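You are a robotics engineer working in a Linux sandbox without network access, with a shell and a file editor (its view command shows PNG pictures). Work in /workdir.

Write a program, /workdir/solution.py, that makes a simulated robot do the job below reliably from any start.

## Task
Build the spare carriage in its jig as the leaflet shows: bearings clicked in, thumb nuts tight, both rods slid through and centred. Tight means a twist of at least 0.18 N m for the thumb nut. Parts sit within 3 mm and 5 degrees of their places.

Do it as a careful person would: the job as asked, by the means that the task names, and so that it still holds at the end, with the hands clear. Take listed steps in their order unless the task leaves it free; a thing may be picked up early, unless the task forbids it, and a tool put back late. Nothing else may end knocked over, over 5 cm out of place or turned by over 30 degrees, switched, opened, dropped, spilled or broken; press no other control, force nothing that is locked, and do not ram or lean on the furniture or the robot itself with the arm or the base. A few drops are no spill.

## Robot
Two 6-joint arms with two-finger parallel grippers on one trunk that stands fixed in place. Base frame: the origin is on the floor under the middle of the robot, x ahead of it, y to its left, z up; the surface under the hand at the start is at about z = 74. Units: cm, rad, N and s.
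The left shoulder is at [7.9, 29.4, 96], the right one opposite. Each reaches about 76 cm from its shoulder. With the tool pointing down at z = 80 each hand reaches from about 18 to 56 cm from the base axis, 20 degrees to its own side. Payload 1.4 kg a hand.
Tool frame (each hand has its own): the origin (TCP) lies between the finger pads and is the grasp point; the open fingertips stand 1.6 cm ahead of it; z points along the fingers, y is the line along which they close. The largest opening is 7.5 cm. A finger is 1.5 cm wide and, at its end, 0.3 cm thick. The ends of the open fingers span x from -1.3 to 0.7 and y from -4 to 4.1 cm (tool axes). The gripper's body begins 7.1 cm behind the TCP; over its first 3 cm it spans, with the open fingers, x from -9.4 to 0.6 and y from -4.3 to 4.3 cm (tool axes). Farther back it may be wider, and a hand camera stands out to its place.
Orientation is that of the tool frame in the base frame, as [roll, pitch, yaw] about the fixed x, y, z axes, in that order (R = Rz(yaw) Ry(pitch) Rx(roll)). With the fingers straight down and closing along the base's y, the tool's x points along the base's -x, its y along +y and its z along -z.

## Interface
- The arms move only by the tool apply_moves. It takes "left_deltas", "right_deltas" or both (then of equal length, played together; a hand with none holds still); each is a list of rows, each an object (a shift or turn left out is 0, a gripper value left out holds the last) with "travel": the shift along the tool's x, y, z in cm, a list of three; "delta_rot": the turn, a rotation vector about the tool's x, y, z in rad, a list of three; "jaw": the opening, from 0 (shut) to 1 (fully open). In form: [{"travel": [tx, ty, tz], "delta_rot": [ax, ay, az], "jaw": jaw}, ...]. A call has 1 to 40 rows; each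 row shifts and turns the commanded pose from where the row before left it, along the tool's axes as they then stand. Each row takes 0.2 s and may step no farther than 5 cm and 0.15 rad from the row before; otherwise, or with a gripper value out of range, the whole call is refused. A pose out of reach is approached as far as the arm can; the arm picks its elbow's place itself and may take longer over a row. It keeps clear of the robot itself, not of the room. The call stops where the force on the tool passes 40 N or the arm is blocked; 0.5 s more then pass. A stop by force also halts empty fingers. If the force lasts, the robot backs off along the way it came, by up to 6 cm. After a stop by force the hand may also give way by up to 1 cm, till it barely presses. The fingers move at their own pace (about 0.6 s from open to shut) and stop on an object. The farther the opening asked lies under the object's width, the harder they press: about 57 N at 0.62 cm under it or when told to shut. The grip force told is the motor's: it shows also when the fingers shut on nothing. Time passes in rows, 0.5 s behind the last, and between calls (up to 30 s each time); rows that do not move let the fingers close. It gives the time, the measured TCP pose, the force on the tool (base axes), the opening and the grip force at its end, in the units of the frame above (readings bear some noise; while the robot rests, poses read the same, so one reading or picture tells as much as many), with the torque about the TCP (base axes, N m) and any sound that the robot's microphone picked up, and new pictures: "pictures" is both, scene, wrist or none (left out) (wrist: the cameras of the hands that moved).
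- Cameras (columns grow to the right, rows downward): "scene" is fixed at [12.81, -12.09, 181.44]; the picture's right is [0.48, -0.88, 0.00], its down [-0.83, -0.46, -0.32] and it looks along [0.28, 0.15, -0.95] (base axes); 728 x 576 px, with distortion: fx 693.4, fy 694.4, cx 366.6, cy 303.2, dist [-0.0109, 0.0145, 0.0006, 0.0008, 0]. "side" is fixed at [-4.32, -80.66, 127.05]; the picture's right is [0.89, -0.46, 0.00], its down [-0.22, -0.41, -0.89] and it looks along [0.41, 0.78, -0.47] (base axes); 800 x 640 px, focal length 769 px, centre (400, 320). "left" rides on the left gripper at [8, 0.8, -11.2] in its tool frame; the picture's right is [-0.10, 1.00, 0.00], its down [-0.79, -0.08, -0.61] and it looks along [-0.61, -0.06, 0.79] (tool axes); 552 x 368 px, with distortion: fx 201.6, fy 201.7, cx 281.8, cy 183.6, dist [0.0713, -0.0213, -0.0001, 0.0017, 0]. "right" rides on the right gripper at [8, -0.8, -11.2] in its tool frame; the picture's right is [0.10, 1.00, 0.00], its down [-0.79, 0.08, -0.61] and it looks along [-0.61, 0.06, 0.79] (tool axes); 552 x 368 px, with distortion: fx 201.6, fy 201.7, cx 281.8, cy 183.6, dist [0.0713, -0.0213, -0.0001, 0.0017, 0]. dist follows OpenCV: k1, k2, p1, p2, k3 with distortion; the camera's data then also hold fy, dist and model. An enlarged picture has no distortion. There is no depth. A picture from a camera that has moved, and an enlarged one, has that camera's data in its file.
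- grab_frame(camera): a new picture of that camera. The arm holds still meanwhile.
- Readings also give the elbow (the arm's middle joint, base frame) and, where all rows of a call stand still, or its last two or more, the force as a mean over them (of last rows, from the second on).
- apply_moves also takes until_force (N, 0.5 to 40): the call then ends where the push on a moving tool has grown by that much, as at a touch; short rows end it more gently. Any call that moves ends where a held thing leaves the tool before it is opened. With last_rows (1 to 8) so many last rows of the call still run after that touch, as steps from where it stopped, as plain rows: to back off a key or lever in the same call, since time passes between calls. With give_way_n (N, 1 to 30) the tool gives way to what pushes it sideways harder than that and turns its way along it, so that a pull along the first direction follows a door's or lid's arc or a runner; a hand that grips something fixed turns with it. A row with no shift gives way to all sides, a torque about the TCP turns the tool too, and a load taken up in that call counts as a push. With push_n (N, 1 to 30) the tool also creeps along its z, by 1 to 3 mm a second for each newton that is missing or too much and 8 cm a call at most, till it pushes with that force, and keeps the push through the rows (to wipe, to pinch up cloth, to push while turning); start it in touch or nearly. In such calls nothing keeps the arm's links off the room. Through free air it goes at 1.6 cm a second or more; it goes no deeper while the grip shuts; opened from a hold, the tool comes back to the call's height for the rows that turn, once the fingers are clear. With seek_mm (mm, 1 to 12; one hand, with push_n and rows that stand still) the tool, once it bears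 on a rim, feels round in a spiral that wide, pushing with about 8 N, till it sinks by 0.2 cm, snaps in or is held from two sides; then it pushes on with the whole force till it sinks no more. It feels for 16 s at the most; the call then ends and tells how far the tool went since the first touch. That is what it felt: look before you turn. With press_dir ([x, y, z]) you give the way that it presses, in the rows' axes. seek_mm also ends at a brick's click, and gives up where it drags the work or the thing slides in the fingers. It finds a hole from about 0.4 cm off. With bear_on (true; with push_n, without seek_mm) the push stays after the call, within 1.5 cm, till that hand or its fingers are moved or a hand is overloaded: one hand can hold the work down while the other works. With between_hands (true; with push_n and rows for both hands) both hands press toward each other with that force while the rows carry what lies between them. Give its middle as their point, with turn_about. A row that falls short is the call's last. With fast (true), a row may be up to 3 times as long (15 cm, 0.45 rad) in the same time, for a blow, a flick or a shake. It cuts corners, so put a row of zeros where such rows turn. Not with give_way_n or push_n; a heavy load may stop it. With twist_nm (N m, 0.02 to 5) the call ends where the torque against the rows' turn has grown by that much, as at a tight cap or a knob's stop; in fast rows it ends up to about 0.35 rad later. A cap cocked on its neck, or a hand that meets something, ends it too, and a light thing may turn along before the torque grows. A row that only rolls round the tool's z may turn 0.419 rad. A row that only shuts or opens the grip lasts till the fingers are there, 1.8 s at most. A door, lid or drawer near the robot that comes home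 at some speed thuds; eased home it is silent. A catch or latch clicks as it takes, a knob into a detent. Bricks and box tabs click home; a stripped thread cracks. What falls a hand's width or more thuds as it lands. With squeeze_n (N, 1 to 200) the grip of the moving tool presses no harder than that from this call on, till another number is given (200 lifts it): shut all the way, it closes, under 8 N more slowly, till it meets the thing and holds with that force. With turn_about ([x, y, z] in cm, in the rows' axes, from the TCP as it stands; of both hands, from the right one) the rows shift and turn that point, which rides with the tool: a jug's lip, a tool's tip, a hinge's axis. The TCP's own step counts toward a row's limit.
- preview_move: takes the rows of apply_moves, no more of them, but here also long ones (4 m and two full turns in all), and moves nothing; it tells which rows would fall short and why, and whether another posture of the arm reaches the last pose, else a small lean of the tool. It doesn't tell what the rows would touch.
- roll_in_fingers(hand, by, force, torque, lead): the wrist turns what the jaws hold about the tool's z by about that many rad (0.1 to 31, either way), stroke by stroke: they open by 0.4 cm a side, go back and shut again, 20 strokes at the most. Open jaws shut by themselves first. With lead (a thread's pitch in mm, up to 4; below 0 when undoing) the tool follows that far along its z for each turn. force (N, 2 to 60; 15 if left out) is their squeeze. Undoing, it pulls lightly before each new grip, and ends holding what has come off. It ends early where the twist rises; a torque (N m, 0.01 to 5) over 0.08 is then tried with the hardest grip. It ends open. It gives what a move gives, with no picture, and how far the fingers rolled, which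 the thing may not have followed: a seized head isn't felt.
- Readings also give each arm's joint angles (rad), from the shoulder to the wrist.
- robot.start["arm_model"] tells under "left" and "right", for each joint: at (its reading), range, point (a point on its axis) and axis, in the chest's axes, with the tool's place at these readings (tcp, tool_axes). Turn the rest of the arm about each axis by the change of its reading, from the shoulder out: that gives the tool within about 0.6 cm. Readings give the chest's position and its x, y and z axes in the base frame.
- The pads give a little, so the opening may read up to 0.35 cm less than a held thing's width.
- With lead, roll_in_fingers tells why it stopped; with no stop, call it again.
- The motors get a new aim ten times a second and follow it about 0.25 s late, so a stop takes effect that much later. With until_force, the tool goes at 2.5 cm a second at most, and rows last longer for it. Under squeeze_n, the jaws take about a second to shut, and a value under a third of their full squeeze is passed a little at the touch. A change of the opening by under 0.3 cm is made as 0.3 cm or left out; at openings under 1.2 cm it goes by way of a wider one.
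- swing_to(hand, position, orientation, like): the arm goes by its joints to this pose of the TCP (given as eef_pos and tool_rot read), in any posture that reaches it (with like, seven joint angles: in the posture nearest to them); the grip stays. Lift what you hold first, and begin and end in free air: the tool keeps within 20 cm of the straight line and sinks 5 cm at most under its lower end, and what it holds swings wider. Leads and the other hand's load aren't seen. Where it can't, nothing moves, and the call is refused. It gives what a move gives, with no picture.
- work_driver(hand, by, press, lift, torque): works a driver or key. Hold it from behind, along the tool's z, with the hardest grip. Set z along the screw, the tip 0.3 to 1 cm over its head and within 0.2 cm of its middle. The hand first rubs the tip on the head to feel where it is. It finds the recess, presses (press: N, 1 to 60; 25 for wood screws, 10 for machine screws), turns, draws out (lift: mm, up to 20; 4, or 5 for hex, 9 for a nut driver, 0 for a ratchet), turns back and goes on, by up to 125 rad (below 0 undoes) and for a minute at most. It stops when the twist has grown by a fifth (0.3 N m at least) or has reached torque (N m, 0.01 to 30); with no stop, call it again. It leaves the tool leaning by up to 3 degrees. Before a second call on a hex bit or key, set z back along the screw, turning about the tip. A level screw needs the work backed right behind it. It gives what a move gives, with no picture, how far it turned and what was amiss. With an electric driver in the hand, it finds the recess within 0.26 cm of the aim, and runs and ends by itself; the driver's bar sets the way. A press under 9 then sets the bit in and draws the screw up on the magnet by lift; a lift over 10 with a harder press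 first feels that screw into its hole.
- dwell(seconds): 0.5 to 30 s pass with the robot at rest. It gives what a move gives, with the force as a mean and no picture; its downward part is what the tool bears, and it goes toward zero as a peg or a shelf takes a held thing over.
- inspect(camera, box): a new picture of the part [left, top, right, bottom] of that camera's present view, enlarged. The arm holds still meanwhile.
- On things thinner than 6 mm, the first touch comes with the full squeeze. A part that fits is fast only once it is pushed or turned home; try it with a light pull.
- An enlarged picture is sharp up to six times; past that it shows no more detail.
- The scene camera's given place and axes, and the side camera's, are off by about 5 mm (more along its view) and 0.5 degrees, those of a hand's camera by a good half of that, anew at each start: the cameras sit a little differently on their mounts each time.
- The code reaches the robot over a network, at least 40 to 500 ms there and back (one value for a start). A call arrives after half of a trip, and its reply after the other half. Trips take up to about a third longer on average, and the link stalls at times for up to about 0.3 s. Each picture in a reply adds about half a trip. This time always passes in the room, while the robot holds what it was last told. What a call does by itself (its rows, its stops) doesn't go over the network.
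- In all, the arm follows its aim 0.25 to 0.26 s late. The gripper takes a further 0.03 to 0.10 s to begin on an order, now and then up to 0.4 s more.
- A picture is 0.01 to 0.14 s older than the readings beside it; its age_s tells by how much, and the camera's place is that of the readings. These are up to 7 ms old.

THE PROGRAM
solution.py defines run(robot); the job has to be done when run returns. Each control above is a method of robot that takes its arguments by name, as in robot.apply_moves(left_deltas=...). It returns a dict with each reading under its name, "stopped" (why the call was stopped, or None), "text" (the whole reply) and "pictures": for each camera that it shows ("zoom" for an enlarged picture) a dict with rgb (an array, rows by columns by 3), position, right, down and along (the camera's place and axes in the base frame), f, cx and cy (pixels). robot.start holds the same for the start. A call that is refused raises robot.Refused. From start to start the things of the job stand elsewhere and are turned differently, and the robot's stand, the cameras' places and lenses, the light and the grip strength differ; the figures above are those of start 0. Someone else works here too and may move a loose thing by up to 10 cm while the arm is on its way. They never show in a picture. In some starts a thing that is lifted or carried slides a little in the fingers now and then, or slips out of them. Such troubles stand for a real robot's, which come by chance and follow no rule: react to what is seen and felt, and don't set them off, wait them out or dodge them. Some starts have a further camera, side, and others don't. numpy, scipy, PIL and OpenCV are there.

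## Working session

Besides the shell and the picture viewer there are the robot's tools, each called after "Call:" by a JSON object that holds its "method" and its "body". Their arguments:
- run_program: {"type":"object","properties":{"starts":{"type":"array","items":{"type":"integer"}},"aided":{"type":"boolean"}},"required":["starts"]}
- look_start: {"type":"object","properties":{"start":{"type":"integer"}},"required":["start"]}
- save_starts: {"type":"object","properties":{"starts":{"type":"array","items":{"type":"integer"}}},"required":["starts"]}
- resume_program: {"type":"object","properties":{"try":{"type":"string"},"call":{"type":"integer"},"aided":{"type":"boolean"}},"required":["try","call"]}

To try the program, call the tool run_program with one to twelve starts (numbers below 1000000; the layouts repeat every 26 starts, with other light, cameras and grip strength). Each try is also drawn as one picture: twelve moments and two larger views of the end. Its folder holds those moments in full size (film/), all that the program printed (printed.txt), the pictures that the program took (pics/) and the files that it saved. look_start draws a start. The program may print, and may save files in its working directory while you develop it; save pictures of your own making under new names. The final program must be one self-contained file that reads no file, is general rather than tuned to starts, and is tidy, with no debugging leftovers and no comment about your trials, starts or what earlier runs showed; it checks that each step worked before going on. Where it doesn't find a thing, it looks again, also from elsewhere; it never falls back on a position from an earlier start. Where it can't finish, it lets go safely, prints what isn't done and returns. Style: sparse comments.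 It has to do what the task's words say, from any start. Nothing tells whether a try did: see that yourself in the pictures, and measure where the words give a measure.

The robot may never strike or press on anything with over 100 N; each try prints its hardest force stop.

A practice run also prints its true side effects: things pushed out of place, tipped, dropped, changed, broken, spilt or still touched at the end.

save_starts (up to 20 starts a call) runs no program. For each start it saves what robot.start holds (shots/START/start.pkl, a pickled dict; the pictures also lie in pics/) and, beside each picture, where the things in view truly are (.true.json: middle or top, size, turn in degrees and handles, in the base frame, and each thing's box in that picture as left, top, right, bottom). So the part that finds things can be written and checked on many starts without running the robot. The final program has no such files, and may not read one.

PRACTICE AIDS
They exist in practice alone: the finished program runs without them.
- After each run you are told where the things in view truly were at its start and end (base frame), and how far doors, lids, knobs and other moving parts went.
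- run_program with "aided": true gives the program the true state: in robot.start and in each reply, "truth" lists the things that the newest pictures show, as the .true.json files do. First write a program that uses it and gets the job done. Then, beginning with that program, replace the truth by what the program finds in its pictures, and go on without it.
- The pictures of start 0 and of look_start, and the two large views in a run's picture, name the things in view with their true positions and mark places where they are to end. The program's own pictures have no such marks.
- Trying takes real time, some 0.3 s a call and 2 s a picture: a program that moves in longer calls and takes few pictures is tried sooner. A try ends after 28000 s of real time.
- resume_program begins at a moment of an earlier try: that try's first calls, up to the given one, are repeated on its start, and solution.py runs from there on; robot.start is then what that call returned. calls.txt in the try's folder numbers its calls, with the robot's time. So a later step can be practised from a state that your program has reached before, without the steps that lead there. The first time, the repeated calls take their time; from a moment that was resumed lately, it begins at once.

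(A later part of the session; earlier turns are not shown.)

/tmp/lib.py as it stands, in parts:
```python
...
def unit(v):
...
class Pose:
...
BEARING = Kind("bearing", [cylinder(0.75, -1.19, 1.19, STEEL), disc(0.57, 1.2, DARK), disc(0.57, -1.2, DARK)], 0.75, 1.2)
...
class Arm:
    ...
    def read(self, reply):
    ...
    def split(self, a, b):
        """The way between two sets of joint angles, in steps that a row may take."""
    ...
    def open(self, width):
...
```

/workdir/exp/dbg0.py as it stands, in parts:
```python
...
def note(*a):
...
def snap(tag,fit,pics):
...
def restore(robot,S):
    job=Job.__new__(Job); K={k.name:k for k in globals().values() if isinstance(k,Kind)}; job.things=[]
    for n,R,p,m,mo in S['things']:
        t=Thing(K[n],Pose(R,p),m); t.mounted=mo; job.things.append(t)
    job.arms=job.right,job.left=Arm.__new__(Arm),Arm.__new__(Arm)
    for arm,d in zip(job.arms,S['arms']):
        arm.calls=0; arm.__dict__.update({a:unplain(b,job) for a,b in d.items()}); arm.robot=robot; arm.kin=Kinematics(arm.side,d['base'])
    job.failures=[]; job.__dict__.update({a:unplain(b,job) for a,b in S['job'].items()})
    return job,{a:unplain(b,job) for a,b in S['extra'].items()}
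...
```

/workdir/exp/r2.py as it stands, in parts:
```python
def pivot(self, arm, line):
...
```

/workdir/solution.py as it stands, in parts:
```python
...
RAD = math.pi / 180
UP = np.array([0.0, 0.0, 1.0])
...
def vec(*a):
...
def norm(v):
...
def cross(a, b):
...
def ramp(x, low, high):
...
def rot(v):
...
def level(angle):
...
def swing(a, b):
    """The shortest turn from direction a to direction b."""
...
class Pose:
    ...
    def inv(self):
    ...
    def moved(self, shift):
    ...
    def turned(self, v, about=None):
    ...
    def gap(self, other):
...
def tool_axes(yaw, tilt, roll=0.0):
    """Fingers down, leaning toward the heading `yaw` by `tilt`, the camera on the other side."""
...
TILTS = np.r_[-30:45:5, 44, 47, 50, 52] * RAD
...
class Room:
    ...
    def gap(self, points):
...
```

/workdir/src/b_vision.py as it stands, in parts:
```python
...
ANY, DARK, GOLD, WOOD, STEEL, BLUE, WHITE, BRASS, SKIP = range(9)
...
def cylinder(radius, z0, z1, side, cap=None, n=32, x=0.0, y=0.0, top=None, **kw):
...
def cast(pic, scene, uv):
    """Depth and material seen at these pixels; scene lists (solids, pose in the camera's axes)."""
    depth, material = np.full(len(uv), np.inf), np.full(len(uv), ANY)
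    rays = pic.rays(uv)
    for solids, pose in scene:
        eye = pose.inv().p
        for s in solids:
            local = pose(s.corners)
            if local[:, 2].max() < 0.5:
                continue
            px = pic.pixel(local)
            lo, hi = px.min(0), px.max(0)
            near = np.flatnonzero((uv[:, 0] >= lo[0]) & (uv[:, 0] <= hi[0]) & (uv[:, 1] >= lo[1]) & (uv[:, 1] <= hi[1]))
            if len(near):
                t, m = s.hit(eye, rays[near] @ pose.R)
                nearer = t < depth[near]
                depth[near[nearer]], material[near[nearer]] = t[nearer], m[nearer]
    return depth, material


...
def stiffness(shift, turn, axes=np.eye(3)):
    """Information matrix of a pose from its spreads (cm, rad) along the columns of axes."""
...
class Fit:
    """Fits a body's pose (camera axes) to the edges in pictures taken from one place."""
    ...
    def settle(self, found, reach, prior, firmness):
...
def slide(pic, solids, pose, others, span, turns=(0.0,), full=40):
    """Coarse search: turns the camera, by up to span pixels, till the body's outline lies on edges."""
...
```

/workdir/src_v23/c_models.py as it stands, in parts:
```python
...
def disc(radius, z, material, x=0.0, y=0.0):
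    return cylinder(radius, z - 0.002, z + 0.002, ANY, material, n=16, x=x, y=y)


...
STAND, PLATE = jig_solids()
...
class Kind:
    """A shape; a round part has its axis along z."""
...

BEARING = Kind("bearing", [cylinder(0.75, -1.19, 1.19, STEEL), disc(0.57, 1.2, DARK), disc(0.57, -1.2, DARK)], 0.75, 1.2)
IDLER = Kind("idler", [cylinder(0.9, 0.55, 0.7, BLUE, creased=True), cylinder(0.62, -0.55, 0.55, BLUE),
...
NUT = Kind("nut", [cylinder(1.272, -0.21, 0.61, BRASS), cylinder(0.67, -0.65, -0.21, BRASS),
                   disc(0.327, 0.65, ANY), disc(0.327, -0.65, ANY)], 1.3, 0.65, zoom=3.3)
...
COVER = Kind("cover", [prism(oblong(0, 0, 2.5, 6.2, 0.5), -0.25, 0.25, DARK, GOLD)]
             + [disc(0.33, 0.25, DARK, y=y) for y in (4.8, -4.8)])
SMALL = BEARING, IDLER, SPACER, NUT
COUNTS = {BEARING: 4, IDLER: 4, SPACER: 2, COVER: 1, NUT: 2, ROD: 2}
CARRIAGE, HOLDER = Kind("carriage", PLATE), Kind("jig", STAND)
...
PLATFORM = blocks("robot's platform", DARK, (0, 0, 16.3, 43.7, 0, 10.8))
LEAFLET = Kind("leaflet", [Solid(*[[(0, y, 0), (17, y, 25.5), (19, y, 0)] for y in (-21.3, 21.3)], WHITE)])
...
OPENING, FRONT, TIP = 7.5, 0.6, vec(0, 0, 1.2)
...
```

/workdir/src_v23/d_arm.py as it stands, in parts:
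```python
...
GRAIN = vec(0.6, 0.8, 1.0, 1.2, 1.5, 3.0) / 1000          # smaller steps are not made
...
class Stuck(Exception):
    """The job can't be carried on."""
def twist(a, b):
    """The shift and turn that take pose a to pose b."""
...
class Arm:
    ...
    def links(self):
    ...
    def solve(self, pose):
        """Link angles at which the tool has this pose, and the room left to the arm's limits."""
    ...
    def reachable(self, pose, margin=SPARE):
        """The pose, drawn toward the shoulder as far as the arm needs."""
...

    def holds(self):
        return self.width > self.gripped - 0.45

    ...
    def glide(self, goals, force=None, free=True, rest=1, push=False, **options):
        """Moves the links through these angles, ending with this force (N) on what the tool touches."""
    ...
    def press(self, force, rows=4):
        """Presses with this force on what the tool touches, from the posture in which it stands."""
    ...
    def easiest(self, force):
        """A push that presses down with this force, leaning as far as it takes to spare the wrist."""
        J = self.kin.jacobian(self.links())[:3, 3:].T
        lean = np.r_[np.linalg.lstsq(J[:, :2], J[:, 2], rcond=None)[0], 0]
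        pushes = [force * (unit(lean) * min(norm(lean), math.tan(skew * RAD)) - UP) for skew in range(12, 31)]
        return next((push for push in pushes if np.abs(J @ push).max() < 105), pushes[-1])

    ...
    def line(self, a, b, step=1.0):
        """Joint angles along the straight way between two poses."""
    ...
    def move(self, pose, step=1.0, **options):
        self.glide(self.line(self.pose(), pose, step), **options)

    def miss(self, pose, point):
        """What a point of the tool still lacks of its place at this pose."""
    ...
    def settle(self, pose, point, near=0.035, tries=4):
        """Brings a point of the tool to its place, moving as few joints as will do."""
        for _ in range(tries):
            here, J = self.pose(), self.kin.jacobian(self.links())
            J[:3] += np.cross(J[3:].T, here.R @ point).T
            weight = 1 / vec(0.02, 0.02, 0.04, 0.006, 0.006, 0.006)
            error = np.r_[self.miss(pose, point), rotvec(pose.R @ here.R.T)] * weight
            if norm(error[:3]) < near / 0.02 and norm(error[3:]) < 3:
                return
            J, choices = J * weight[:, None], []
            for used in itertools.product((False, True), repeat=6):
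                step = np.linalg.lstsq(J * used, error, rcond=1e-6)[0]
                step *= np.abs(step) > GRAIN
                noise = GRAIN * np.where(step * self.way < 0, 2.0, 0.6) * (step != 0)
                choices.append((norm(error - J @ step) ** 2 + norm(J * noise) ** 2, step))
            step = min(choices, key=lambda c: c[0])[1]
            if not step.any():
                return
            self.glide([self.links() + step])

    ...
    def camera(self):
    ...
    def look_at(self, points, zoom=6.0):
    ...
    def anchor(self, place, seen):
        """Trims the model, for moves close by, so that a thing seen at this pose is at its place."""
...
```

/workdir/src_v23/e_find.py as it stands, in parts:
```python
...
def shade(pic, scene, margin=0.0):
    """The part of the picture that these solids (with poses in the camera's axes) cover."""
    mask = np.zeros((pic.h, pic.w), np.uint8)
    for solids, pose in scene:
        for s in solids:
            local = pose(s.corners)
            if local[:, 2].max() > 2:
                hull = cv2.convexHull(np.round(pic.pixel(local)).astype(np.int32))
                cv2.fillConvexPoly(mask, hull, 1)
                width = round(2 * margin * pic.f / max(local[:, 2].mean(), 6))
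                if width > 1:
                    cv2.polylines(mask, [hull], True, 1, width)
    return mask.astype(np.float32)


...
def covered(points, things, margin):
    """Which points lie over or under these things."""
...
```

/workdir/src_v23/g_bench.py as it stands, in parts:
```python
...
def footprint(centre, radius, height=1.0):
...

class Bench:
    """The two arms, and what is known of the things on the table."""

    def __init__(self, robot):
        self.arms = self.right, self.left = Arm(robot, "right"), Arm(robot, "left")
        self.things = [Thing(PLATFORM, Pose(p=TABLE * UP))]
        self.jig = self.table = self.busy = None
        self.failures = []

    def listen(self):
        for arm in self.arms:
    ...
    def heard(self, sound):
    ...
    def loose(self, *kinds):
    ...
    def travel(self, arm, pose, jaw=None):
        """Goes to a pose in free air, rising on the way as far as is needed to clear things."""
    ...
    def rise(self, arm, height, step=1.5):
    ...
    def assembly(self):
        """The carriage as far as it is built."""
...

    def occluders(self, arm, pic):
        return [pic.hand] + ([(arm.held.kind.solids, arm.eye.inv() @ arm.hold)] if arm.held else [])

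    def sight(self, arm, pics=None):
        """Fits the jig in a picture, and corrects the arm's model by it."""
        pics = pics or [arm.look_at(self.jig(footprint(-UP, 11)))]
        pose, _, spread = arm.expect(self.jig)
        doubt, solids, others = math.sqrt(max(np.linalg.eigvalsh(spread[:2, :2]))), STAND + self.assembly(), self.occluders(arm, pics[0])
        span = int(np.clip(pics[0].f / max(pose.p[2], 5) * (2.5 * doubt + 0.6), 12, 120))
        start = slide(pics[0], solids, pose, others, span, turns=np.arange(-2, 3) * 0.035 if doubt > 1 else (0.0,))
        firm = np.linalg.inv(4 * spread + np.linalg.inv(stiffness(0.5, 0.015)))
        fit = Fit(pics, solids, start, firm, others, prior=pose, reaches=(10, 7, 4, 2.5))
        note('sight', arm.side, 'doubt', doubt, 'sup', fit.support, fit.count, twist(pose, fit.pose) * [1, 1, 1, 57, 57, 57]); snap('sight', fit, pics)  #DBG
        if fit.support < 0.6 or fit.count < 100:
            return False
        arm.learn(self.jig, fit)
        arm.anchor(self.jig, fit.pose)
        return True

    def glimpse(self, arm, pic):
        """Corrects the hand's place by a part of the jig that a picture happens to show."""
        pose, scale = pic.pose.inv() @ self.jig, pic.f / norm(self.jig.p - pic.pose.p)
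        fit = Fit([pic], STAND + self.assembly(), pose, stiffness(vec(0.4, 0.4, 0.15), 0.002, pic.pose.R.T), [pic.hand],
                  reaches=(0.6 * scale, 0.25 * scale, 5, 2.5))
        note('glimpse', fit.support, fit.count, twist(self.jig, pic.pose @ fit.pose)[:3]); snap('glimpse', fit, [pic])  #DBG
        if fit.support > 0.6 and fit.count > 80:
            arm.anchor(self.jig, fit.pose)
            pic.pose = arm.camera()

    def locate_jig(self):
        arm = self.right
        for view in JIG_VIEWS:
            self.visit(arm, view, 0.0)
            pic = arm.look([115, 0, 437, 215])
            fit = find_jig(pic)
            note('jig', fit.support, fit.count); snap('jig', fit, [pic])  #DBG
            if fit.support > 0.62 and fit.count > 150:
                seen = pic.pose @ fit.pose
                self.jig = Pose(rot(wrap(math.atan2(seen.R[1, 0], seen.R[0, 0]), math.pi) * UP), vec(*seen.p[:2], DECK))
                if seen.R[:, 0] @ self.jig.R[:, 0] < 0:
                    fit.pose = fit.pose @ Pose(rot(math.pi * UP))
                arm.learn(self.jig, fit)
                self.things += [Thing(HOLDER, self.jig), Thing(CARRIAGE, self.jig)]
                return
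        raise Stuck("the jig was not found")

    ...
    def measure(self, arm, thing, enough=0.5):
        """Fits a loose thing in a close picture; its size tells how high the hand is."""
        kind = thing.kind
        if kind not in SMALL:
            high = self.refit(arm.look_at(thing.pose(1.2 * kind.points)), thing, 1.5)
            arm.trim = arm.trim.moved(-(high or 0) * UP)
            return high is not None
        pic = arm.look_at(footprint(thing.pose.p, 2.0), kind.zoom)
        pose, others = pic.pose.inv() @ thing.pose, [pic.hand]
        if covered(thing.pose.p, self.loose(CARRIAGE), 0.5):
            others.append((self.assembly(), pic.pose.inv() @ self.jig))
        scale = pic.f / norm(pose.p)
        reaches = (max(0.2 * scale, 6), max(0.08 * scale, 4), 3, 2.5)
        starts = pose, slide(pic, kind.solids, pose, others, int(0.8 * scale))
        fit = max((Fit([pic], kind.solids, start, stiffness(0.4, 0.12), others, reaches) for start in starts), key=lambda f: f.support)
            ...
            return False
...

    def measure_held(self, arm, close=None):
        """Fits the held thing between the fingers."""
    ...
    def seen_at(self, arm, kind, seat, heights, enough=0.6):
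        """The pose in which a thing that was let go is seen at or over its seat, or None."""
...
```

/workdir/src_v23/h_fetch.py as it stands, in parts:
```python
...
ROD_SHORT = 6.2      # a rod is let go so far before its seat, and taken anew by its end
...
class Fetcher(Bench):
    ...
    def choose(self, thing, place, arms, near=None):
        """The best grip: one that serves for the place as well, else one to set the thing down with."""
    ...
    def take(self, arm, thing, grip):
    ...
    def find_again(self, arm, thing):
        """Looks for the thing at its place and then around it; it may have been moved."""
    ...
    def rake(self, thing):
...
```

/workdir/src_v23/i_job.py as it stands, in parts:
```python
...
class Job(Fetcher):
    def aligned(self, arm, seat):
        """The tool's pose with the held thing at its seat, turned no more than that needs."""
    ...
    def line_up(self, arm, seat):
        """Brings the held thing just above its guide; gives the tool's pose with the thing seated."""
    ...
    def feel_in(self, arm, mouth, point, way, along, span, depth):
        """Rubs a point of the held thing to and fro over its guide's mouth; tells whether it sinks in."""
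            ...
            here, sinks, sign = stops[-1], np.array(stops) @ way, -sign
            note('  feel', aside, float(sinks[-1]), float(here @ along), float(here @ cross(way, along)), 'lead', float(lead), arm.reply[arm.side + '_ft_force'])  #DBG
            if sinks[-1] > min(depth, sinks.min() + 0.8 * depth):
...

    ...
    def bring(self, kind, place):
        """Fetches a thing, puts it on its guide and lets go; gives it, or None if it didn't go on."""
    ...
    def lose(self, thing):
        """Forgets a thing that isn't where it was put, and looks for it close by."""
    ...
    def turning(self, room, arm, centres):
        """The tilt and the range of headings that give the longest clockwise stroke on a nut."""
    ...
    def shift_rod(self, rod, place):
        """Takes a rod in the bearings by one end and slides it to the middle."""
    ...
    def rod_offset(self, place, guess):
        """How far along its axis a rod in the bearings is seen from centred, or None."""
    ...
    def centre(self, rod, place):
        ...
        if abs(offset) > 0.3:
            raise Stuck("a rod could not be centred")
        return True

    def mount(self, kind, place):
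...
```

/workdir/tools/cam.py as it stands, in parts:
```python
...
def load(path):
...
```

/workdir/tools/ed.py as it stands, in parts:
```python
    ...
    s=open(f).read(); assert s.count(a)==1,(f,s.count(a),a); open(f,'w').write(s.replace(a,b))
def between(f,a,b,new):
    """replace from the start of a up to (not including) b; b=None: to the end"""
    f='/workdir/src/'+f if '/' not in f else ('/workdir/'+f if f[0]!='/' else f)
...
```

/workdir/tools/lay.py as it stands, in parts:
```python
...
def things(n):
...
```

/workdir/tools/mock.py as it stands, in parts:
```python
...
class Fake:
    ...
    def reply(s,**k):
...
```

View /tmp/o.png

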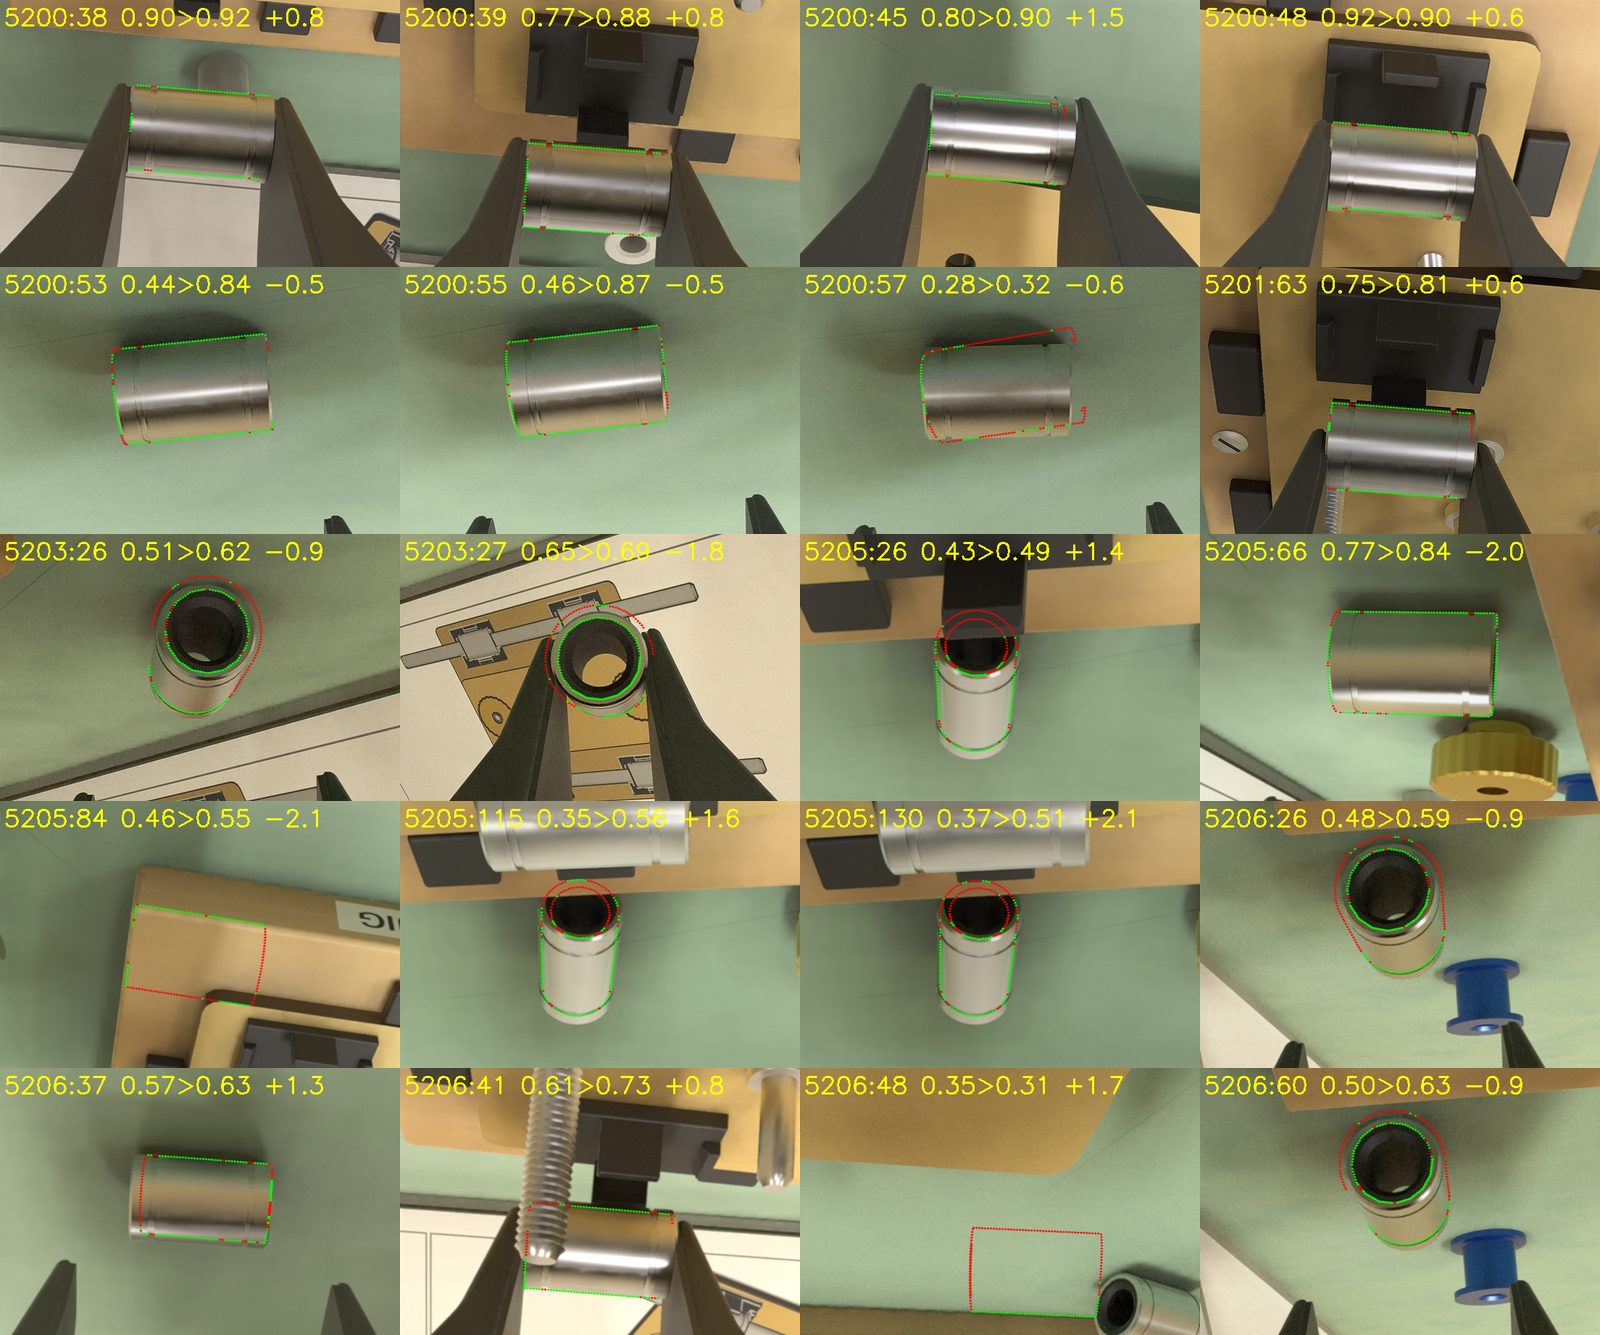

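```bash
cd /workdir && cat > /tmp/md5.py <<'E'
src=open('/tmp/md3.py').read().split("t=time.time()")[0]
import sys; sys.argv=['',18,20,0.8]
exec(src)
def facing(s):
    p=Pose(*s[2]['pose']); return abs(unit(p.p)@p.R[:,2])
E_=[s for s in S if facing(s)>0.45][::2]; O_=[s for s in S if facing(s)<=0.45 and s[2]['tag']=='measure'][::3]
print(len(E_),len(O_))
def mk(seal,ch,R=0.75,zs=1.2):
    if ch: sol=[cylinder(R,-1.19+ch,1.19-ch,STEEL)]+[cylinder(R,s*(1.19-ch),s*1.19,STEEL,top=R-ch) for s in (1,-1)]
    else: sol=[cylinder(R,-1.19,1.19,STEEL)]
    return sol+[cylinder(seal,s*zs-0.002,s*zs+0.002,ANY,DARK,n=32) for s in (1,-1)]
for seal,ch in ((0.57,0),(0.6,0),(0.62,0),(0.64,0),(0.58,0.05),(0.6,0.05),(0.62,0.05),(0.6,0.08),(0.6,0.03)):
    BEARING.solids=mk(seal,ch)
    with Pool(2) as p: A=p.map(one,E_); B=p.map(one,O_)
    print(seal,ch,'end-on %.3f'%np.mean([r[3] for r in A]),'depth %.2f'%np.median([r[4] for r in A]),'side %.3f'%np.mean([r[3] for r in B]),'depth %.2f'%np.median([r[4] for r in B]))
E
python /tmp/md5.py
```

```text
7 30
0.57 0 end-on 0.611 depth 0.01 side 0.814 depth 0.01
0.6 0 end-on 0.633 depth 0.09 side 0.813 depth 0.00
0.62 0 end-on 0.692 depth 0.09 side 0.816 depth -0.02
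0.64 0 end-on 0.744 depth 0.34 side 0.807 depth -0.01
0.58 0.05 end-on 0.612 depth -0.13 side 0.819 depth -0.07
0.6 0.05 end-on 0.634 depth 0.01 side 0.817 depth -0.10
0.62 0.05 end-on 0.697 depth 0.18 side 0.823 depth -0.06
0.6 0.08 end-on 0.642 depth -0.06 side 0.807 depth -0.11
0.6 0.03 end-on 0.629 depth 0.08 side 0.820 depth -0.05
```

```bash
cd /workdir && sed -i 's/for seal,ch in .*:$/for seal,ch in ((0.63,0.04),(0.64,0.04),(0.65,0.04),(0.66,0.04),(0.64,0.06),(0.65,0),(0.66,0)):/; s/>0.45\]\[::2\]/>0.45]/' /tmp/md5.py && python /tmp/md5.py; python - <<'E'
import pickle,numpy as np,cv2,sys
sys.path.insert(0,'/workdir/tools')
from PIL import Image
S={s[0]:s for s in pickle.load(open('/tmp/bset.pkl','rb'))}
ims=[]
for n,box in (('5203:27',(170,50,400,280)),('5205:66',(130,70,420,300))):
    im=(255*(S[n][1]['rgb']/255)**0.6).astype(np.uint8)[box[1]:box[3],box[0]:box[2]]
    ims.append(cv2.resize(im,None,fx=3,fy=3,interpolation=cv2.INTER_CUBIC))
Image.fromarray(np.hstack(ims)).save('/tmp/o.png')
E
```

```text
13 30
0.63 0.04 end-on 0.790 depth 0.16 side 0.823 depth -0.08
0.64 0.04 end-on 0.748 depth 0.52 side 0.822 depth -0.07
0.65 0.04 end-on 0.705 depth 0.17 side 0.825 depth -0.08
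0.66 0.04 end-on 0.725 depth 0.34 side 0.823 depth -0.07
0.64 0.06 end-on 0.763 depth 0.21 side 0.826 depth -0.11
0.65 0 end-on 0.790 depth 0.72 side 0.813 depth -0.01
0.66 0 end-on 0.775 depth 0.87 side 0.811 depth -0.03
```

View /tmp/o.png

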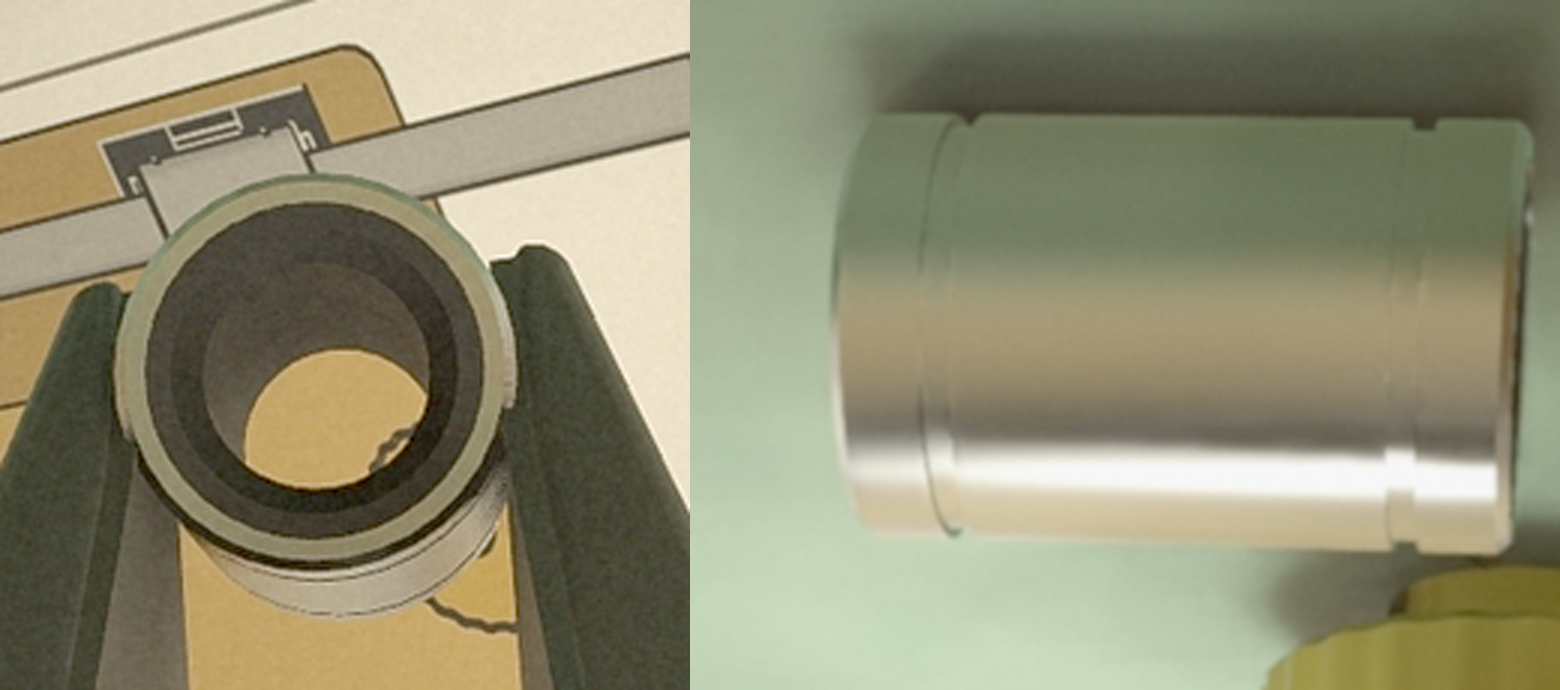

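```bash
cd /workdir && grep -h "fed \|pivot" runs/025*/log.txt | cut -c1-120 | head -14; grep -h "fed \|pivot" runs/025*/log.txt | cut -c1-120 | tail -14; grep -h "CHECKPOINT end" runs/023*/log.txt
```

```text
  1690 c1075 pivot 0.82 250 moved [ 0.19 -0.09  0.02] turn [-0.05  0.   -0.05] grip [  0.31 -14.6   -0.09]
  1691 c1076 fed -12.70 to -12.60 [ 0.09 -0.    0.15] [0.011, -0.043, 0.01, -0.016, 0.015, 0.013] 
  1693 c1077 fed -11.23 to -11.40 [-0.01 -0.   -0.07] [0.005, 0.035, -0.042, -0.006, 0.011, 0.011] pop
  1694 c1078 fed -10.35 to -10.20 [-0.04 -0.    0.02] [0.01, 0.034, -0.035, -0.015, 0.009, 0.008] pop
  1694 c1079 pivot 0.71 303 moved [ 0.06 -0.13  0.12] turn [-0.24  0.01  0.03] grip [ -0.02 -12.14   0.1 ]
  1696 c1080 fed -9.37 to -9.20 [ 0.05 -0.    0.11] [0.011, 0.036, -0.034, -0.017, 0.009, 0.014] pop
  1697 c1081 fed -7.93 to -8.00 [ 0.08 -0.    0.07] [0.01, 0.035, -0.035, -0.011, 0.014, 0.014] pop
  1699 c1082 fed -7.38 to -7.10 [ 0.08 -0.    0.08] [0.017, 0.036, -0.033, -0.014, 0.018, 0.016] pop
  1700 c1083 fed -6.13 to -6.20 [ 0.1  -0.    0.12] [0.009, 0.035, -0.032, -0.012, 0.013, 0.018] pop
  1753 c1116 pivot 0.68 580 moved [ 0.05 -0.21 -0.04] turn [-0.45  0.01  0.06] grip [  0.21 -15.17  -0.04]
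  1754 c1117 fed -12.69 to -12.60 [ 0.06 -0.    0.18] [0.009, -0.039, 0.001, -0.014, 0.01, 0.015] 
  1756 c1118 fed -11.35 to -11.40 [ 0.01 -0.    0.12] [0.006, -0.008, 0.005, -0.016, 0.008, 0.012] 
  1757 c1119 fed -10.22 to -10.20 [ 0.02 -0.    0.1 ] [0.008, 0.03, -0.016, -0.012, 0.008, 0.014] 
  1757 c1120 pivot 0.67 673 moved [-0.04 -0.05  0.01] turn [-0.43  0.02 -0.22] grip [ -0.03 -11.83   0.09]
  1801 c1160 fed -6.49 to -6.20 [-0.01 -0.    0.13] [0.013, 0.029, -0.027, -0.015, 0.005, 0.016] 
  1801 c1161 pivot 0.67 751 moved [ 0.03 -0.09 -0.06] turn [-0.23  0.01  0.18] grip [ 0.02 -8.13  0.07]
  1803 c1162 fed -7.50 to -8.00 [ 0.18 -0.01  0.11] [-0.02, -0.05, 0.017, 0.022, -0.031, -0.021] 
  1804 c1163 fed -9.17 to -9.00 [ 0.1 -0.   0.1] [-0.005, -0.047, 0.01, 0.015, -0.027, -0.013] 
  1806 c1164 fed -8.40 to -8.30 [ 0.06 -0.   -0.  ] [0.013, 0.032, -0.033, -0.003, 0.02, 0.013] 
  1806 c1165 pivot 0.65 702 moved [-0.04  0.13  0.02] turn [-0.17  0.01 -0.03] grip [ 0.   -9.81  0.  ]
  1807 c1166 fed -7.50 to -7.40 [-0.02  0.    0.06] [0.013, 0.033, -0.03, -0.008, 0.017, 0.014] 
  1809 c1167 fed -6.34 to -6.20 [-0.01 -0.    0.05] [0.012, 0.032, -0.023, -0.018, 0.008, 0.014] 
  1809 c1168 pivot 0.63 709 moved [ 0.06 -0.08  0.03] turn [-0.13  0.01  0.14] grip [ 0.02 -7.96  0.06]
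  1810 c1169 fed -7.56 to -8.00 [ 0.18 -0.01  0.12] [-0.016, -0.043, 0.011, 0.022, -0.027, -0.017] 
  1812 c1170 fed -9.08 to -9.00 [ 0.11 -0.    0.07] [-0.006, -0.043, 0.01, 0.014, -0.026, -0.015] 
  1813 c1171 fed -7.85 to -8.00 [ 0.06 -0.    0.08] [0.008, 0.033, -0.025, -0.007, 0.014, 0.012] 
  1815 c1172 fed -7.39 to -7.10 [-0.   -0.    0.07] [0.016, 0.033, -0.023, -0.018, 0.015, 0.017] 
  1816 c1173 fed -6.24 to -6.20 [ 0.  -0.   0.1] [0.008, 0.035, -0.024, -0.013, 0.007, 0.012] 
  1745 c957 CHECKPOINT end call 957
  1574 c1002 CHECKPOINT end call 1002
  1653 c1011 CHECKPOINT end call 1011
  2117 c1033 CHECKPOINT end call 1033
  1832 c1132 CHECKPOINT end call 1132
  2256 c1420 CHECKPOINT end call 1420
  1828 c995 CHECKPOINT end call 995
  1866 c910 CHECKPOINT end call 910
  1611 c989 CHECKPOINT end call 989
```

```bash
cd /workdir && python - <<'E'
import sys; sys.path.insert(0,'/workdir/tools'); from ed import *
f='/workdir/src/c_models.py'
sub(f,'''BEARING = Kind("bearing", [cylinder(0.75, -1.19, 1.19, STEEL), disc(0.57, 1.2, DARK), disc(0.57, -1.2, DARK)], 0.75, 1.2)''',
'''BEARING = Kind("bearing", [cylinder(0.75, -1.15, 1.15, STEEL)] + [
    solid for s in (1, -1) for solid in (cylinder(0.75, 1.15 * s, 1.195 * s, STEEL, top=0.7), disc(0.63, 1.2 * s, DARK))], 0.75, 1.2)''')
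sub(f,"material, n=16, x=x, y=y)","material, n=24, x=x, y=y)")
f='/workdir/src/b_vision.py'
open(f,'a').write('''

def hunt(pic, solids, pose, firmness, others, span):
    """The best of the fits begun at this pose and up to span cm beside it, nearer and farther."""
    scale = pic.f / norm(pose.p)
    reaches = max(0.2 * scale, 6), max(0.08 * scale, 4), 3, 2.5
    fits = [Fit([pic], solids, pose, firmness, others, reaches)]
    for depth in (1, 0.95, 1.05, 0.9, 1.1):
        if max(fit.support for fit in fits) < 0.88:
            start = slide(pic, solids, Pose(pose.R, depth * pose.p), others, int(span * scale), full=18)
            fits.append(Fit([pic], solids, start, firmness, others, reaches[1:]))
    return max(fits, key=lambda fit: fit.support * min(1, fit.count / 60) - 0.8 * abs(norm(fit.pose.p) / norm(pose.p) - 1))
''')
f='/workdir/src/d_arm.py'
sub(f,"for skew in range(12, 31)]","for skew in range(12, 36)]")
sub(f,".max() < 105)",".max() < 85)")
sub(f,"self.glide(self.line(self.pose(), pose, step), **options)","self.glide(self.line(self.pose(), self.reachable(pose, 0.15), step), **options)")
sub(f,"                step *= np.abs(step) > GRAIN\n","                step *= (np.abs(step) > GRAIN) & (np.abs(step).max() < 0.12)\n")
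sub(f,'''    def holds(self):''','''    def rehold(self, pose):
        """Notes how the held thing lies in the fingers; a round one keeps its spin."""
        round_one = Pose(rot(swing(self.hold.R[:, 2], pose.R[:, 2])) @ self.hold.R, pose.p)
        self.hold = pose if self.held.kind is COVER else round_one

    def holds(self):''')
f='/workdir/src/g_bench.py'
sub(f,"        self.failures = []\n\n    def listen","        self.failures, self.bad_grips = [], []\n\n    def listen")
between(f,"    def occluders(self, arm, pic):","    def sight(",'''    def occluders(self, arm, pic):
        """What hides parts of the jig: the hand, what it holds, and what lies loose on the carriage."""
        lying = [t for t in self.loose(*COUNTS) if t is not arm.held and covered(t.pose.p, self.loose(CARRIAGE), 0)]
        return [pic.hand] + scene(pic, lying) + ([(arm.held.kind.solids, arm.eye.inv() @ arm.hold)] if arm.held else [])

''')
sub(f,'''class Bench:''','''def scene(pic, things):
    return [(t.kind.solids, pic.pose.inv() @ t.pose) for t in things]


class Bench:''')
sub(f,'''0.002, pic.pose.R.T), [pic.hand],
                  reaches=(0.6''','''0.002, pic.pose.R.T),
                  self.occluders(arm, pic), reaches=(0.6''')
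sub(f,'''    def locate_jig(self):''','''    def anchor(self, arm, *close):
        """Corrects the hand's place by a view of the carriage, and by any closer ones."""
        wide = arm.look_at(self.jig(footprint(0 * UP, 7.5)))
        pose, solids = wide.pose.inv() @ self.jig, self.assembly()
        others = self.occluders(arm, wide) + [(STAND, pose)]
        fits = [Fit([wide, *close], solids, pose, stiffness(0.25, 0.006), others, (9, 5, 2.5))]
        if fits[0].support < 0.7:
            start = slide(wide, solids, pose, others, 36)
            fits.append(Fit([wide, *close], solids, start, stiffness(0.5, 0.01), others, (7, 4, 2.5), pose))
        fit = max(fits, key=lambda f: f.support + 0.03 * (f is fits[0]))
        note('register', np.array([f.support for f in fits]), fit.count, twist(self.jig, arm.camera() @ fit.pose) * [1, 1, 1, 57, 57, 57]); snap('reg', fit, [wide, *close])  #DBG
        if fit.support > 0.55:
            arm.anchor(self.jig, fit.pose)

    def locate_jig(self):''')
between(f,'''        pose, others = pic.pose.inv() @ thing.pose, [pic.hand]
        if covered''','''        seen = pic.pose @ fit.pose
        note('measure\'''','''        taller = [t for t in self.things if (t.mounted or t.kind not in (*SMALL, PLATFORM, LEAFLET))
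                  and t.pose(t.kind.points)[:, 2].max() > thing.pose.p[2] + 0.3]
        fit = hunt(pic, kind.solids, pic.pose.inv() @ thing.pose, stiffness(0.4, 0.12), [pic.hand] + scene(pic, taller), 0.8)
''')
sub(f,'''            if fits[0].support > 0.6 or fits[-1].support > 0.8:
                break
        fit = max(fits, key=lambda f: f.support * min(f.count, 60) + 5 * (f is fits[0]))''','''            if fits[0].support > 0.72 or fits[-1].support > 0.85:
                break
        fit = max(fits, key=lambda f: f.support * min(1, f.count / 60) - 0.2 * norm(f.pose.p - tool(arm.hold.p)))''')
sub(f,"itertools.product(turns, (0, -0.35, 0.35), (0, 0.35, -0.3))","itertools.product(turns, (0, -0.35, 0.35, -0.7, 0.7), (0, 0.35, -0.3, -0.65))")
sub(f,"            arm.hold = arm.eye @ fit.pose\n","            arm.rehold(arm.eye @ fit.pose)\n")
sub(f,"        arm.hold = arm.eye @ pose\n","        arm.rehold(arm.eye @ pose)\n")
f='/workdir/src/e_find.py'
sub(f,"        seen = lambda kinds: [(t.kind.solids, pic.pose.inv() @ t.pose) for t in things if t.kind in kinds]\n","        seen = lambda kinds: scene(pic, [t for t in things if t.kind in kinds])\n")
sub(f,"        mounted = [(t.kind.solids, pic.pose.inv() @ t.pose) for t in things if t.mounted]\n","        mounted = scene(pic, [t for t in things if t.mounted])\n")
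g='/workdir/src/g_bench.py'
sub(g,'''def scene(pic, things):
    return [(t.kind.solids, pic.pose.inv() @ t.pose) for t in things]


''','')
sub(f,'''def shade(pic, scene, margin=0.0):
    """The part of the picture that these solids (with poses in the camera's axes) cover."""
    mask = np.zeros((pic.h, pic.w), np.uint8)
    for solids, pose in scene:''','''def scene(pic, things):
    return [(t.kind.solids, pic.pose.inv() @ t.pose) for t in things]


def shade(pic, bodies, margin=0.0):
    """The part of the picture that these solids (with poses in the camera's axes) cover."""
    mask = np.zeros((pic.h, pic.w), np.uint8)
    for solids, pose in bodies:''')
f='/workdir/src/b_vision.py'
sub(f,'''def cast(pic, scene, uv):
    """Depth and material seen at these pixels; scene lists (solids, pose in the camera's axes)."""''','''def cast(pic, bodies, uv):
    """Depth and material seen at these pixels; bodies lists (solids, pose in the camera's axes)."""''')
sub(f,"    for solids, pose in scene:","    for solids, pose in bodies:")

f='/workdir/src/h_fetch.py'
sub(f,'''                    merit = ease - grip.cost - (0.8 * near.gap(grip.tool)[1] if near else 0)
''','''                    merit = ease - grip.cost - (0.8 * near.gap(grip.tool)[1] if near else 0)
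                    merit -= sum(shift < 2 and turn < 0.45 for shift, turn in map(grip.tool.gap, self.bad_grips))
''')
sub(f,'''        plan = self.choose(thing, place, self.arms)
        if not plan:
            if thing.kind in SMALL:
                self.rake(thing)
            return None
''','''        plan = self.choose(thing, place, self.arms)
        if not plan:
            thing = self.find_again(self.approach(thing.pose.p), thing)
            plan = thing and self.choose(thing, place, self.arms)
        if not plan:
            if thing and thing.kind in SMALL:
                self.rake(thing)
            return None
''')
sub(f,'''        return arm if self.take(arm, thing, grip) else None
''','''        if self.take(arm, thing, grip):
            return arm
        self.bad_grips.append(grip.tool)
        return None

    def approach(self, point):
        """Brings the nearer hand to where it sees a place closely; gives that arm."""
        arm = min(self.arms, key=lambda a: norm(a.kin.base - point))
        out = unit((point - arm.kin.base) * (1, 1, 0))
        tilt = 30 * RAD * ramp(norm(point - arm.kin.base), 45, 70)
        self.travel(arm, Pose(tool_axes(math.atan2(out[1], out[0]), tilt), point + 8 * UP - 2 * out), OPENING)
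        return arm
''')

f='/workdir/src/i_job.py'
sub(f,'''    def aligned(self, arm, seat):''','''    def aligned(self, arm, seat, play=0.04):''')
sub(f,"np.clip(spin, -0.04, 0.04)","np.clip(spin, -play, play)")
between(f,'''        wide = arm.look_at(self.jig(footprint(0 * UP, 7.5)))
        self.measure_held(arm, close)''','''    def line_up(''','''        self.measure_held(arm, close)
        self.anchor(arm, close)

''')
sub(f,"                return norm(cross(here, way)) < 0.55","                return norm(cross(here, way)) < (0.47 if arm.held.kind is NUT else 0.55)")
between(f,'''            if self.feel_in(arm, mouth, tip(), axis, UP, 0.3, 0.75):''','''            arm.press(0 * UP, 2)
            arm.move(arm.pose().moved((arm.miss(mouth, tip())''','''            if self.feel_in(arm, mouth, tip(), axis, UP, 0.3, 0.75) and self.feed(arm, seat):
                return True
''')
between(f,"    def feed(self, arm, line, target, near):","    def bring(",'''    def pivot(self, arm, line):
        """Corrects the hand's place, and takes it that the held rod points through the first bearing."""
        self.anchor(arm)
        rod = arm.pose() @ arm.hold
        grip = rod(rod.inv()(arm.pose()(TIP)) * UP)
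        arm.hold = arm.pose().inv() @ rod.turned(swing(rod.R[:, 2], unit(line(-3.6 * UP) - grip)), grip)

    def shove(self, arm, line, goal, lift, stir=0.0, learn=False):
        """Moves the held rod along a line to this offset, its tip circling by stir (rad); tells whether it got near."""
        axis, start, tool = line.R[:, 2], offset(arm, line), self.aligned(arm, line, 0.08).moved(lift * UP)
        at = lambda share, spin: tool.moved((start + share * (goal - start)) * axis).turned(share * spin * axis, line.p)

        def bother(spin):
            """A joint that has to turn back makes the hand dip; a little spin about the rod can spare it that."""
            q, spare = arm.solve(at(1, spin))
            return ((q - arm.links()) * arm.way < -GRAIN) @ vec(1, 2, 2, 0.4, 0.4, 0.1) + 30 * abs(spin) + 5 * (spare < 0.15)

        spin, rows, goals = min(np.arange(-3, 4) * 0.007, key=bother), 22 if stir else 6, []
        for i in range(1, rows + 1):
            share, sway = min(1, i / 6), stir * ramp(min(i - 3, rows - i), 0, 4) * level(0.6 * i)
            turn = sway[0] * UP + min(sway[1], 0.6 * sway[1]) * cross(axis, UP)
            goals.append(arm.solve(at(share ** 2 * (3 - 2 * share), spin).turned(turn, line(-3.6 * UP)))[0])
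        drag, arm.calls, arm.load = arm.drag.copy(), 0, np.zeros(6)
        with contextlib.suppress(Setback):
            arm.glide(goals, free=learn)
        short = abs(goal - offset(arm, line))
        note('fed', float(offset(arm, line)), 'to', float(goal), 'spin %.3f' % spin, 'stir %.3f' % stir, -arm.miss(self.aligned(arm, line, 1).moved(offset(arm, line) * axis), TIP), np.round(arm.aim - arm.q, 3).tolist(), arm.heard)  #DBG
        if short > 0.5:
            arm.drag = drag
        return short < 0.7

    def feed(self, arm, line):
        """Slides the held rod on into the second bearing; where it sticks, draws back and stirs it, and at last draws it out."""
        drag, through = arm.drag.copy(), False
        for stir in (0, 0, 0.012, 0.024, 0.024):
            self.pivot(arm, line)
            for goal in FEED[FEED > offset(arm, line) + 0.4]:
                through = self.shove(arm, line, goal, 0.1, stir, not stir)
                if not through:
                    break
                if goal in FEED[[2, 4]]:
                    self.pivot(arm, line)
            if through:
                break
            self.shove(arm, line, max(offset(arm, line) - 1.2, FEED[0] - 1), 0.1, learn=True)
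        for goal in [] if through else FEED[FEED < offset(arm, line)][::-1]:
            self.shove(arm, line, goal - 0.6, 0.1, learn=True)
        arm.drag = drag
        arm.press(0 * UP, 2)
        return through

''')
sub(f,'''

class Job(Fetcher):''','''FEED = vec(-12.6, -11.4, -10.2, -9.2, -8.3, -7.4, -ROD_SHORT)
PRESS_POINT = vec(0.3, 0, 2.27)      # the middle of a bearing under the shut fingertips


def offset(arm, line):
    """How far along a line the held rod's middle is."""
    return ((arm.pose() @ arm.hold).p - line.p) @ line.R[:, 2]


class Job(Fetcher):''')
between(f,'''        for enough in (0.6, 0.42):''','''        if seen:
            thing.pose = seen''','''        for enough in (0.6, 0.5, 0.42):
            self.sight(self.busy)
            seen = self.seen_at(self.busy, thing.kind, place, (0, 0.5, 1.0), enough)
            if seen and seen.p[2] < place.p[2] + 0.4:
                return True
            self.rise(self.busy, 1.5)
''')
between(f,"    def click(self, thing, place):","    def turning(",'''    def pressings(self, bearing, place):
        """Unlike ways to set the shut fingertips on a bearing, the best first."""
        room, choices, ways = self.room(bearing), [], []
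        for arm, yaw, tilt in itertools.product(self.arms, (0, -15, 15, -30, 30), TILTS[TILTS > 0]):
            R = self.jig.R @ tool_axes(yaw * RAD, tilt)
            tool = Pose(R, place.p - R @ PRESS_POINT)
            ease = room.ease(arm, tool, (0.0,), lift=2.5)
            if ease is not None:
                far = norm(place.p - arm.kin.base)
                choices.append((ease - 0.5 * tilt - 0.01 * abs(yaw) - 0.5 * (arm is not self.busy) - 0.2 * max(0, far - 54), arm, tool))
        for _, arm, tool in sorted(choices, key=lambda c: -c[0]):
            if all(arm is not other or tool.gap(pose)[1] > 0.4 for other, pose in ways):
                ways.append((arm, tool))
        return ways

    def press_home(self, arm, tool):
        """Presses ever harder till a snap is heard; tells whether the fingertips met anything."""
        note('click', arm.side, math.degrees(math.acos(-tool.R[2, 2])), float(norm(tool(PRESS_POINT) - arm.kin.base)))  #DBG
        self.travel(arm, tool.moved(3.5 * UP), 0.0)
        self.sight(arm)
        arm.move(tool.moved(0.8 * UP))
        arm.settle(tool.moved(0.7 * UP), PRESS_POINT, 0.1, 3)
        arm.move(tool.moved(0.1 * UP), 0.3, free=False)
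        met = True
        with contextlib.suppress(Setback):
            for force in (6, 14, 16, 18, 20, 22, 24, 26):
                arm.press(arm.easiest(force), 3)
                note('press', force, arm.heard, arm.miss(tool, PRESS_POINT), arm.reply[arm.side + '_ft_force'], arm.aim - arm.q)  #DBG
                met = arm.miss(tool, PRESS_POINT)[2] < 1.0
                if self.heard("snap") or not met:
                    break
        arm.press(0 * UP, 3)
        self.rise(arm, 4)
        return met

    def click(self, bearing, place):
        """Presses home a bearing that lies level on its clip."""
        for arm, tool in (3 * self.pressings(bearing, place))[:3]:
            seen = self.seen_at(self.busy, BEARING, place, (0, 0.4))
            bearing.pose = seen or place
            if self.heard("snap") or seen and (abs(seen.R[2, 2]) > 0.075 or norm((seen.p - place.p)[:2]) > 0.4):
                break
            met = self.press_home(arm, tool)
            if self.heard("snap"):
                break
            if not met:
                self.lose(bearing)
                break
        return self.heard("snap")

    def reseat(self, rod):
        """Presses a rod's bearings home again, if one was heard to leave its clip."""
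        if not self.heard("pop"):
            return
        self.listen()
        bearings = [t for t in self.things if t.kind is BEARING and t.mounted and norm(rod.pose.inv()(t.pose.p)[:2]) < 1.5]
        bearings.sort(key=lambda t: norm(t.pose.p - rod.pose.p))
        for way, bearing in itertools.product((0, 1), bearings):
            for arm, tool in self.pressings(bearing, bearing.pose)[way:way + 1]:
                self.press_home(arm, tool)
                if self.heard("snap"):
                    return
        print("A bearing was heard to pop; it has been pressed down again, but did not click.")

''')
sub(f,"            self.feed(arm, line, 0.0, 0.07)\n",'''            lag = 0.1
            for _ in range(16):
                rest = -offset(arm, line)
                if abs(rest) < 0.07:
                    break
                step = math.copysign(min(abs(rest) + lag, 1.3), rest)
                self.shove(arm, line, step - rest, -0.05)
                made = (offset(arm, line) + rest) * np.sign(step)
                lag = np.clip(abs(step) - made, 0, 1) if made < abs(rest) else 0.7 * lag
            arm.press(0 * UP, 2)
''')
between(f,"        offset = believed()\n","    def mount(",'''        off = believed()
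        for _ in range(5):
            rod.pose = place @ Pose(p=off * UP)
            self.reseat(rod)
            self.shift_rod(rod, place)
            self.reseat(rod)
            off = self.rod_offset(place, believed())
            note('offset', off)  #DBG
            if off is None:
                self.things.remove(rod)
                return False
            if abs(off) < 0.16:
                break
        if abs(off) > 0.3:
            raise Stuck("a rod could not be centred")
        return True

''')
E
sed -i 's/>3000/>2500/' exp/full1.py; sed -i 's/job.failures=\[\]; /job.failures=[]; job.bad_grips=[]; /' exp/dbg0.py; ./mk.sh exp/full1.py; python -m pyflakes solution.py | head; time python tools/mock.py 021_start3120 49 2>&1 | tail -5
```

```text
   814 c488 plan rod [ 35.12 -34.07  76.  ] [-0.26  0.97  0.  ] right margin 1.00 merit 2.75 z [ 0.15 -0.55 -0.82] y [0.97 0.26 0.  ]
   868 c521 shift right [ 0.    0.57 -0.82] [0.04 6.25 0.  ]
   899 c539 CHECKPOINT end
   899 c539 travel right [ 26. -48.  98.] rise 0 least 3.09
calls 383 pics 157 t 905.0000000000413 cpu 31.251578330993652
python3.13: No module named pyflakes

real	0m31.977s
user	0m46.729s
sys	0m2.066s
```

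```bash
cd /workdir && for f in runs/02[0-3]*/log.txt; do grep -B2 -h "slipped out" $f | grep -v "^--" | cut -c1-130 | sed "s|^|$(echo $f | cut -c15-18) |"; done | head -70
```

```text
4162    680 c444 travel right [ 47.25 -14.98  84.56] rise 3 least 3.69
4162    684 c445    text right stopped in row 11 (right hand): the held thing left the tool; the commanded pose is now the measured one
4162    684 c446 SETBACK the cover slipped out
4182    648 c449 travel left [52.84 10.77 85.58] rise 0 least 3.39
4182    651 c450    text left stopped in row 7 (left hand): the held thing left the tool; the commanded pose is now the measured one
4182    651 c451 SETBACK the nut slipped out
4182    728 c489 travel left [52.86 10.86 84.96] rise 3 least 2.90
4182    731 c490    text left stopped in row 4 (left hand): the held thing left the tool; the commanded pose is now the measured one
4182    731 c491 SETBACK the nut slipped out
4182   1614 c918 shut 0.72 of 0.80
4182   1616 c919    text right stopped in row 7 (right hand): the held thing left the tool; the commanded pose is now the measured one
4182   1616 c920 SETBACK the rod slipped out
5209    827 c589 shut 2.37 of 2.40
5209    829 c590    text left stopped in row 7 (left hand): the held thing left the tool; the commanded pose is now the measured one
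5209    829 c591 SETBACK the bearing slipped out
5209   1378 c946 shut 2.43 of 2.60
5209   1381 c947    text left stopped in row 6 (left hand): the held thing left the tool; the commanded pose is now the measured one
5209   1381 c948 SETBACK the nut slipped out
```

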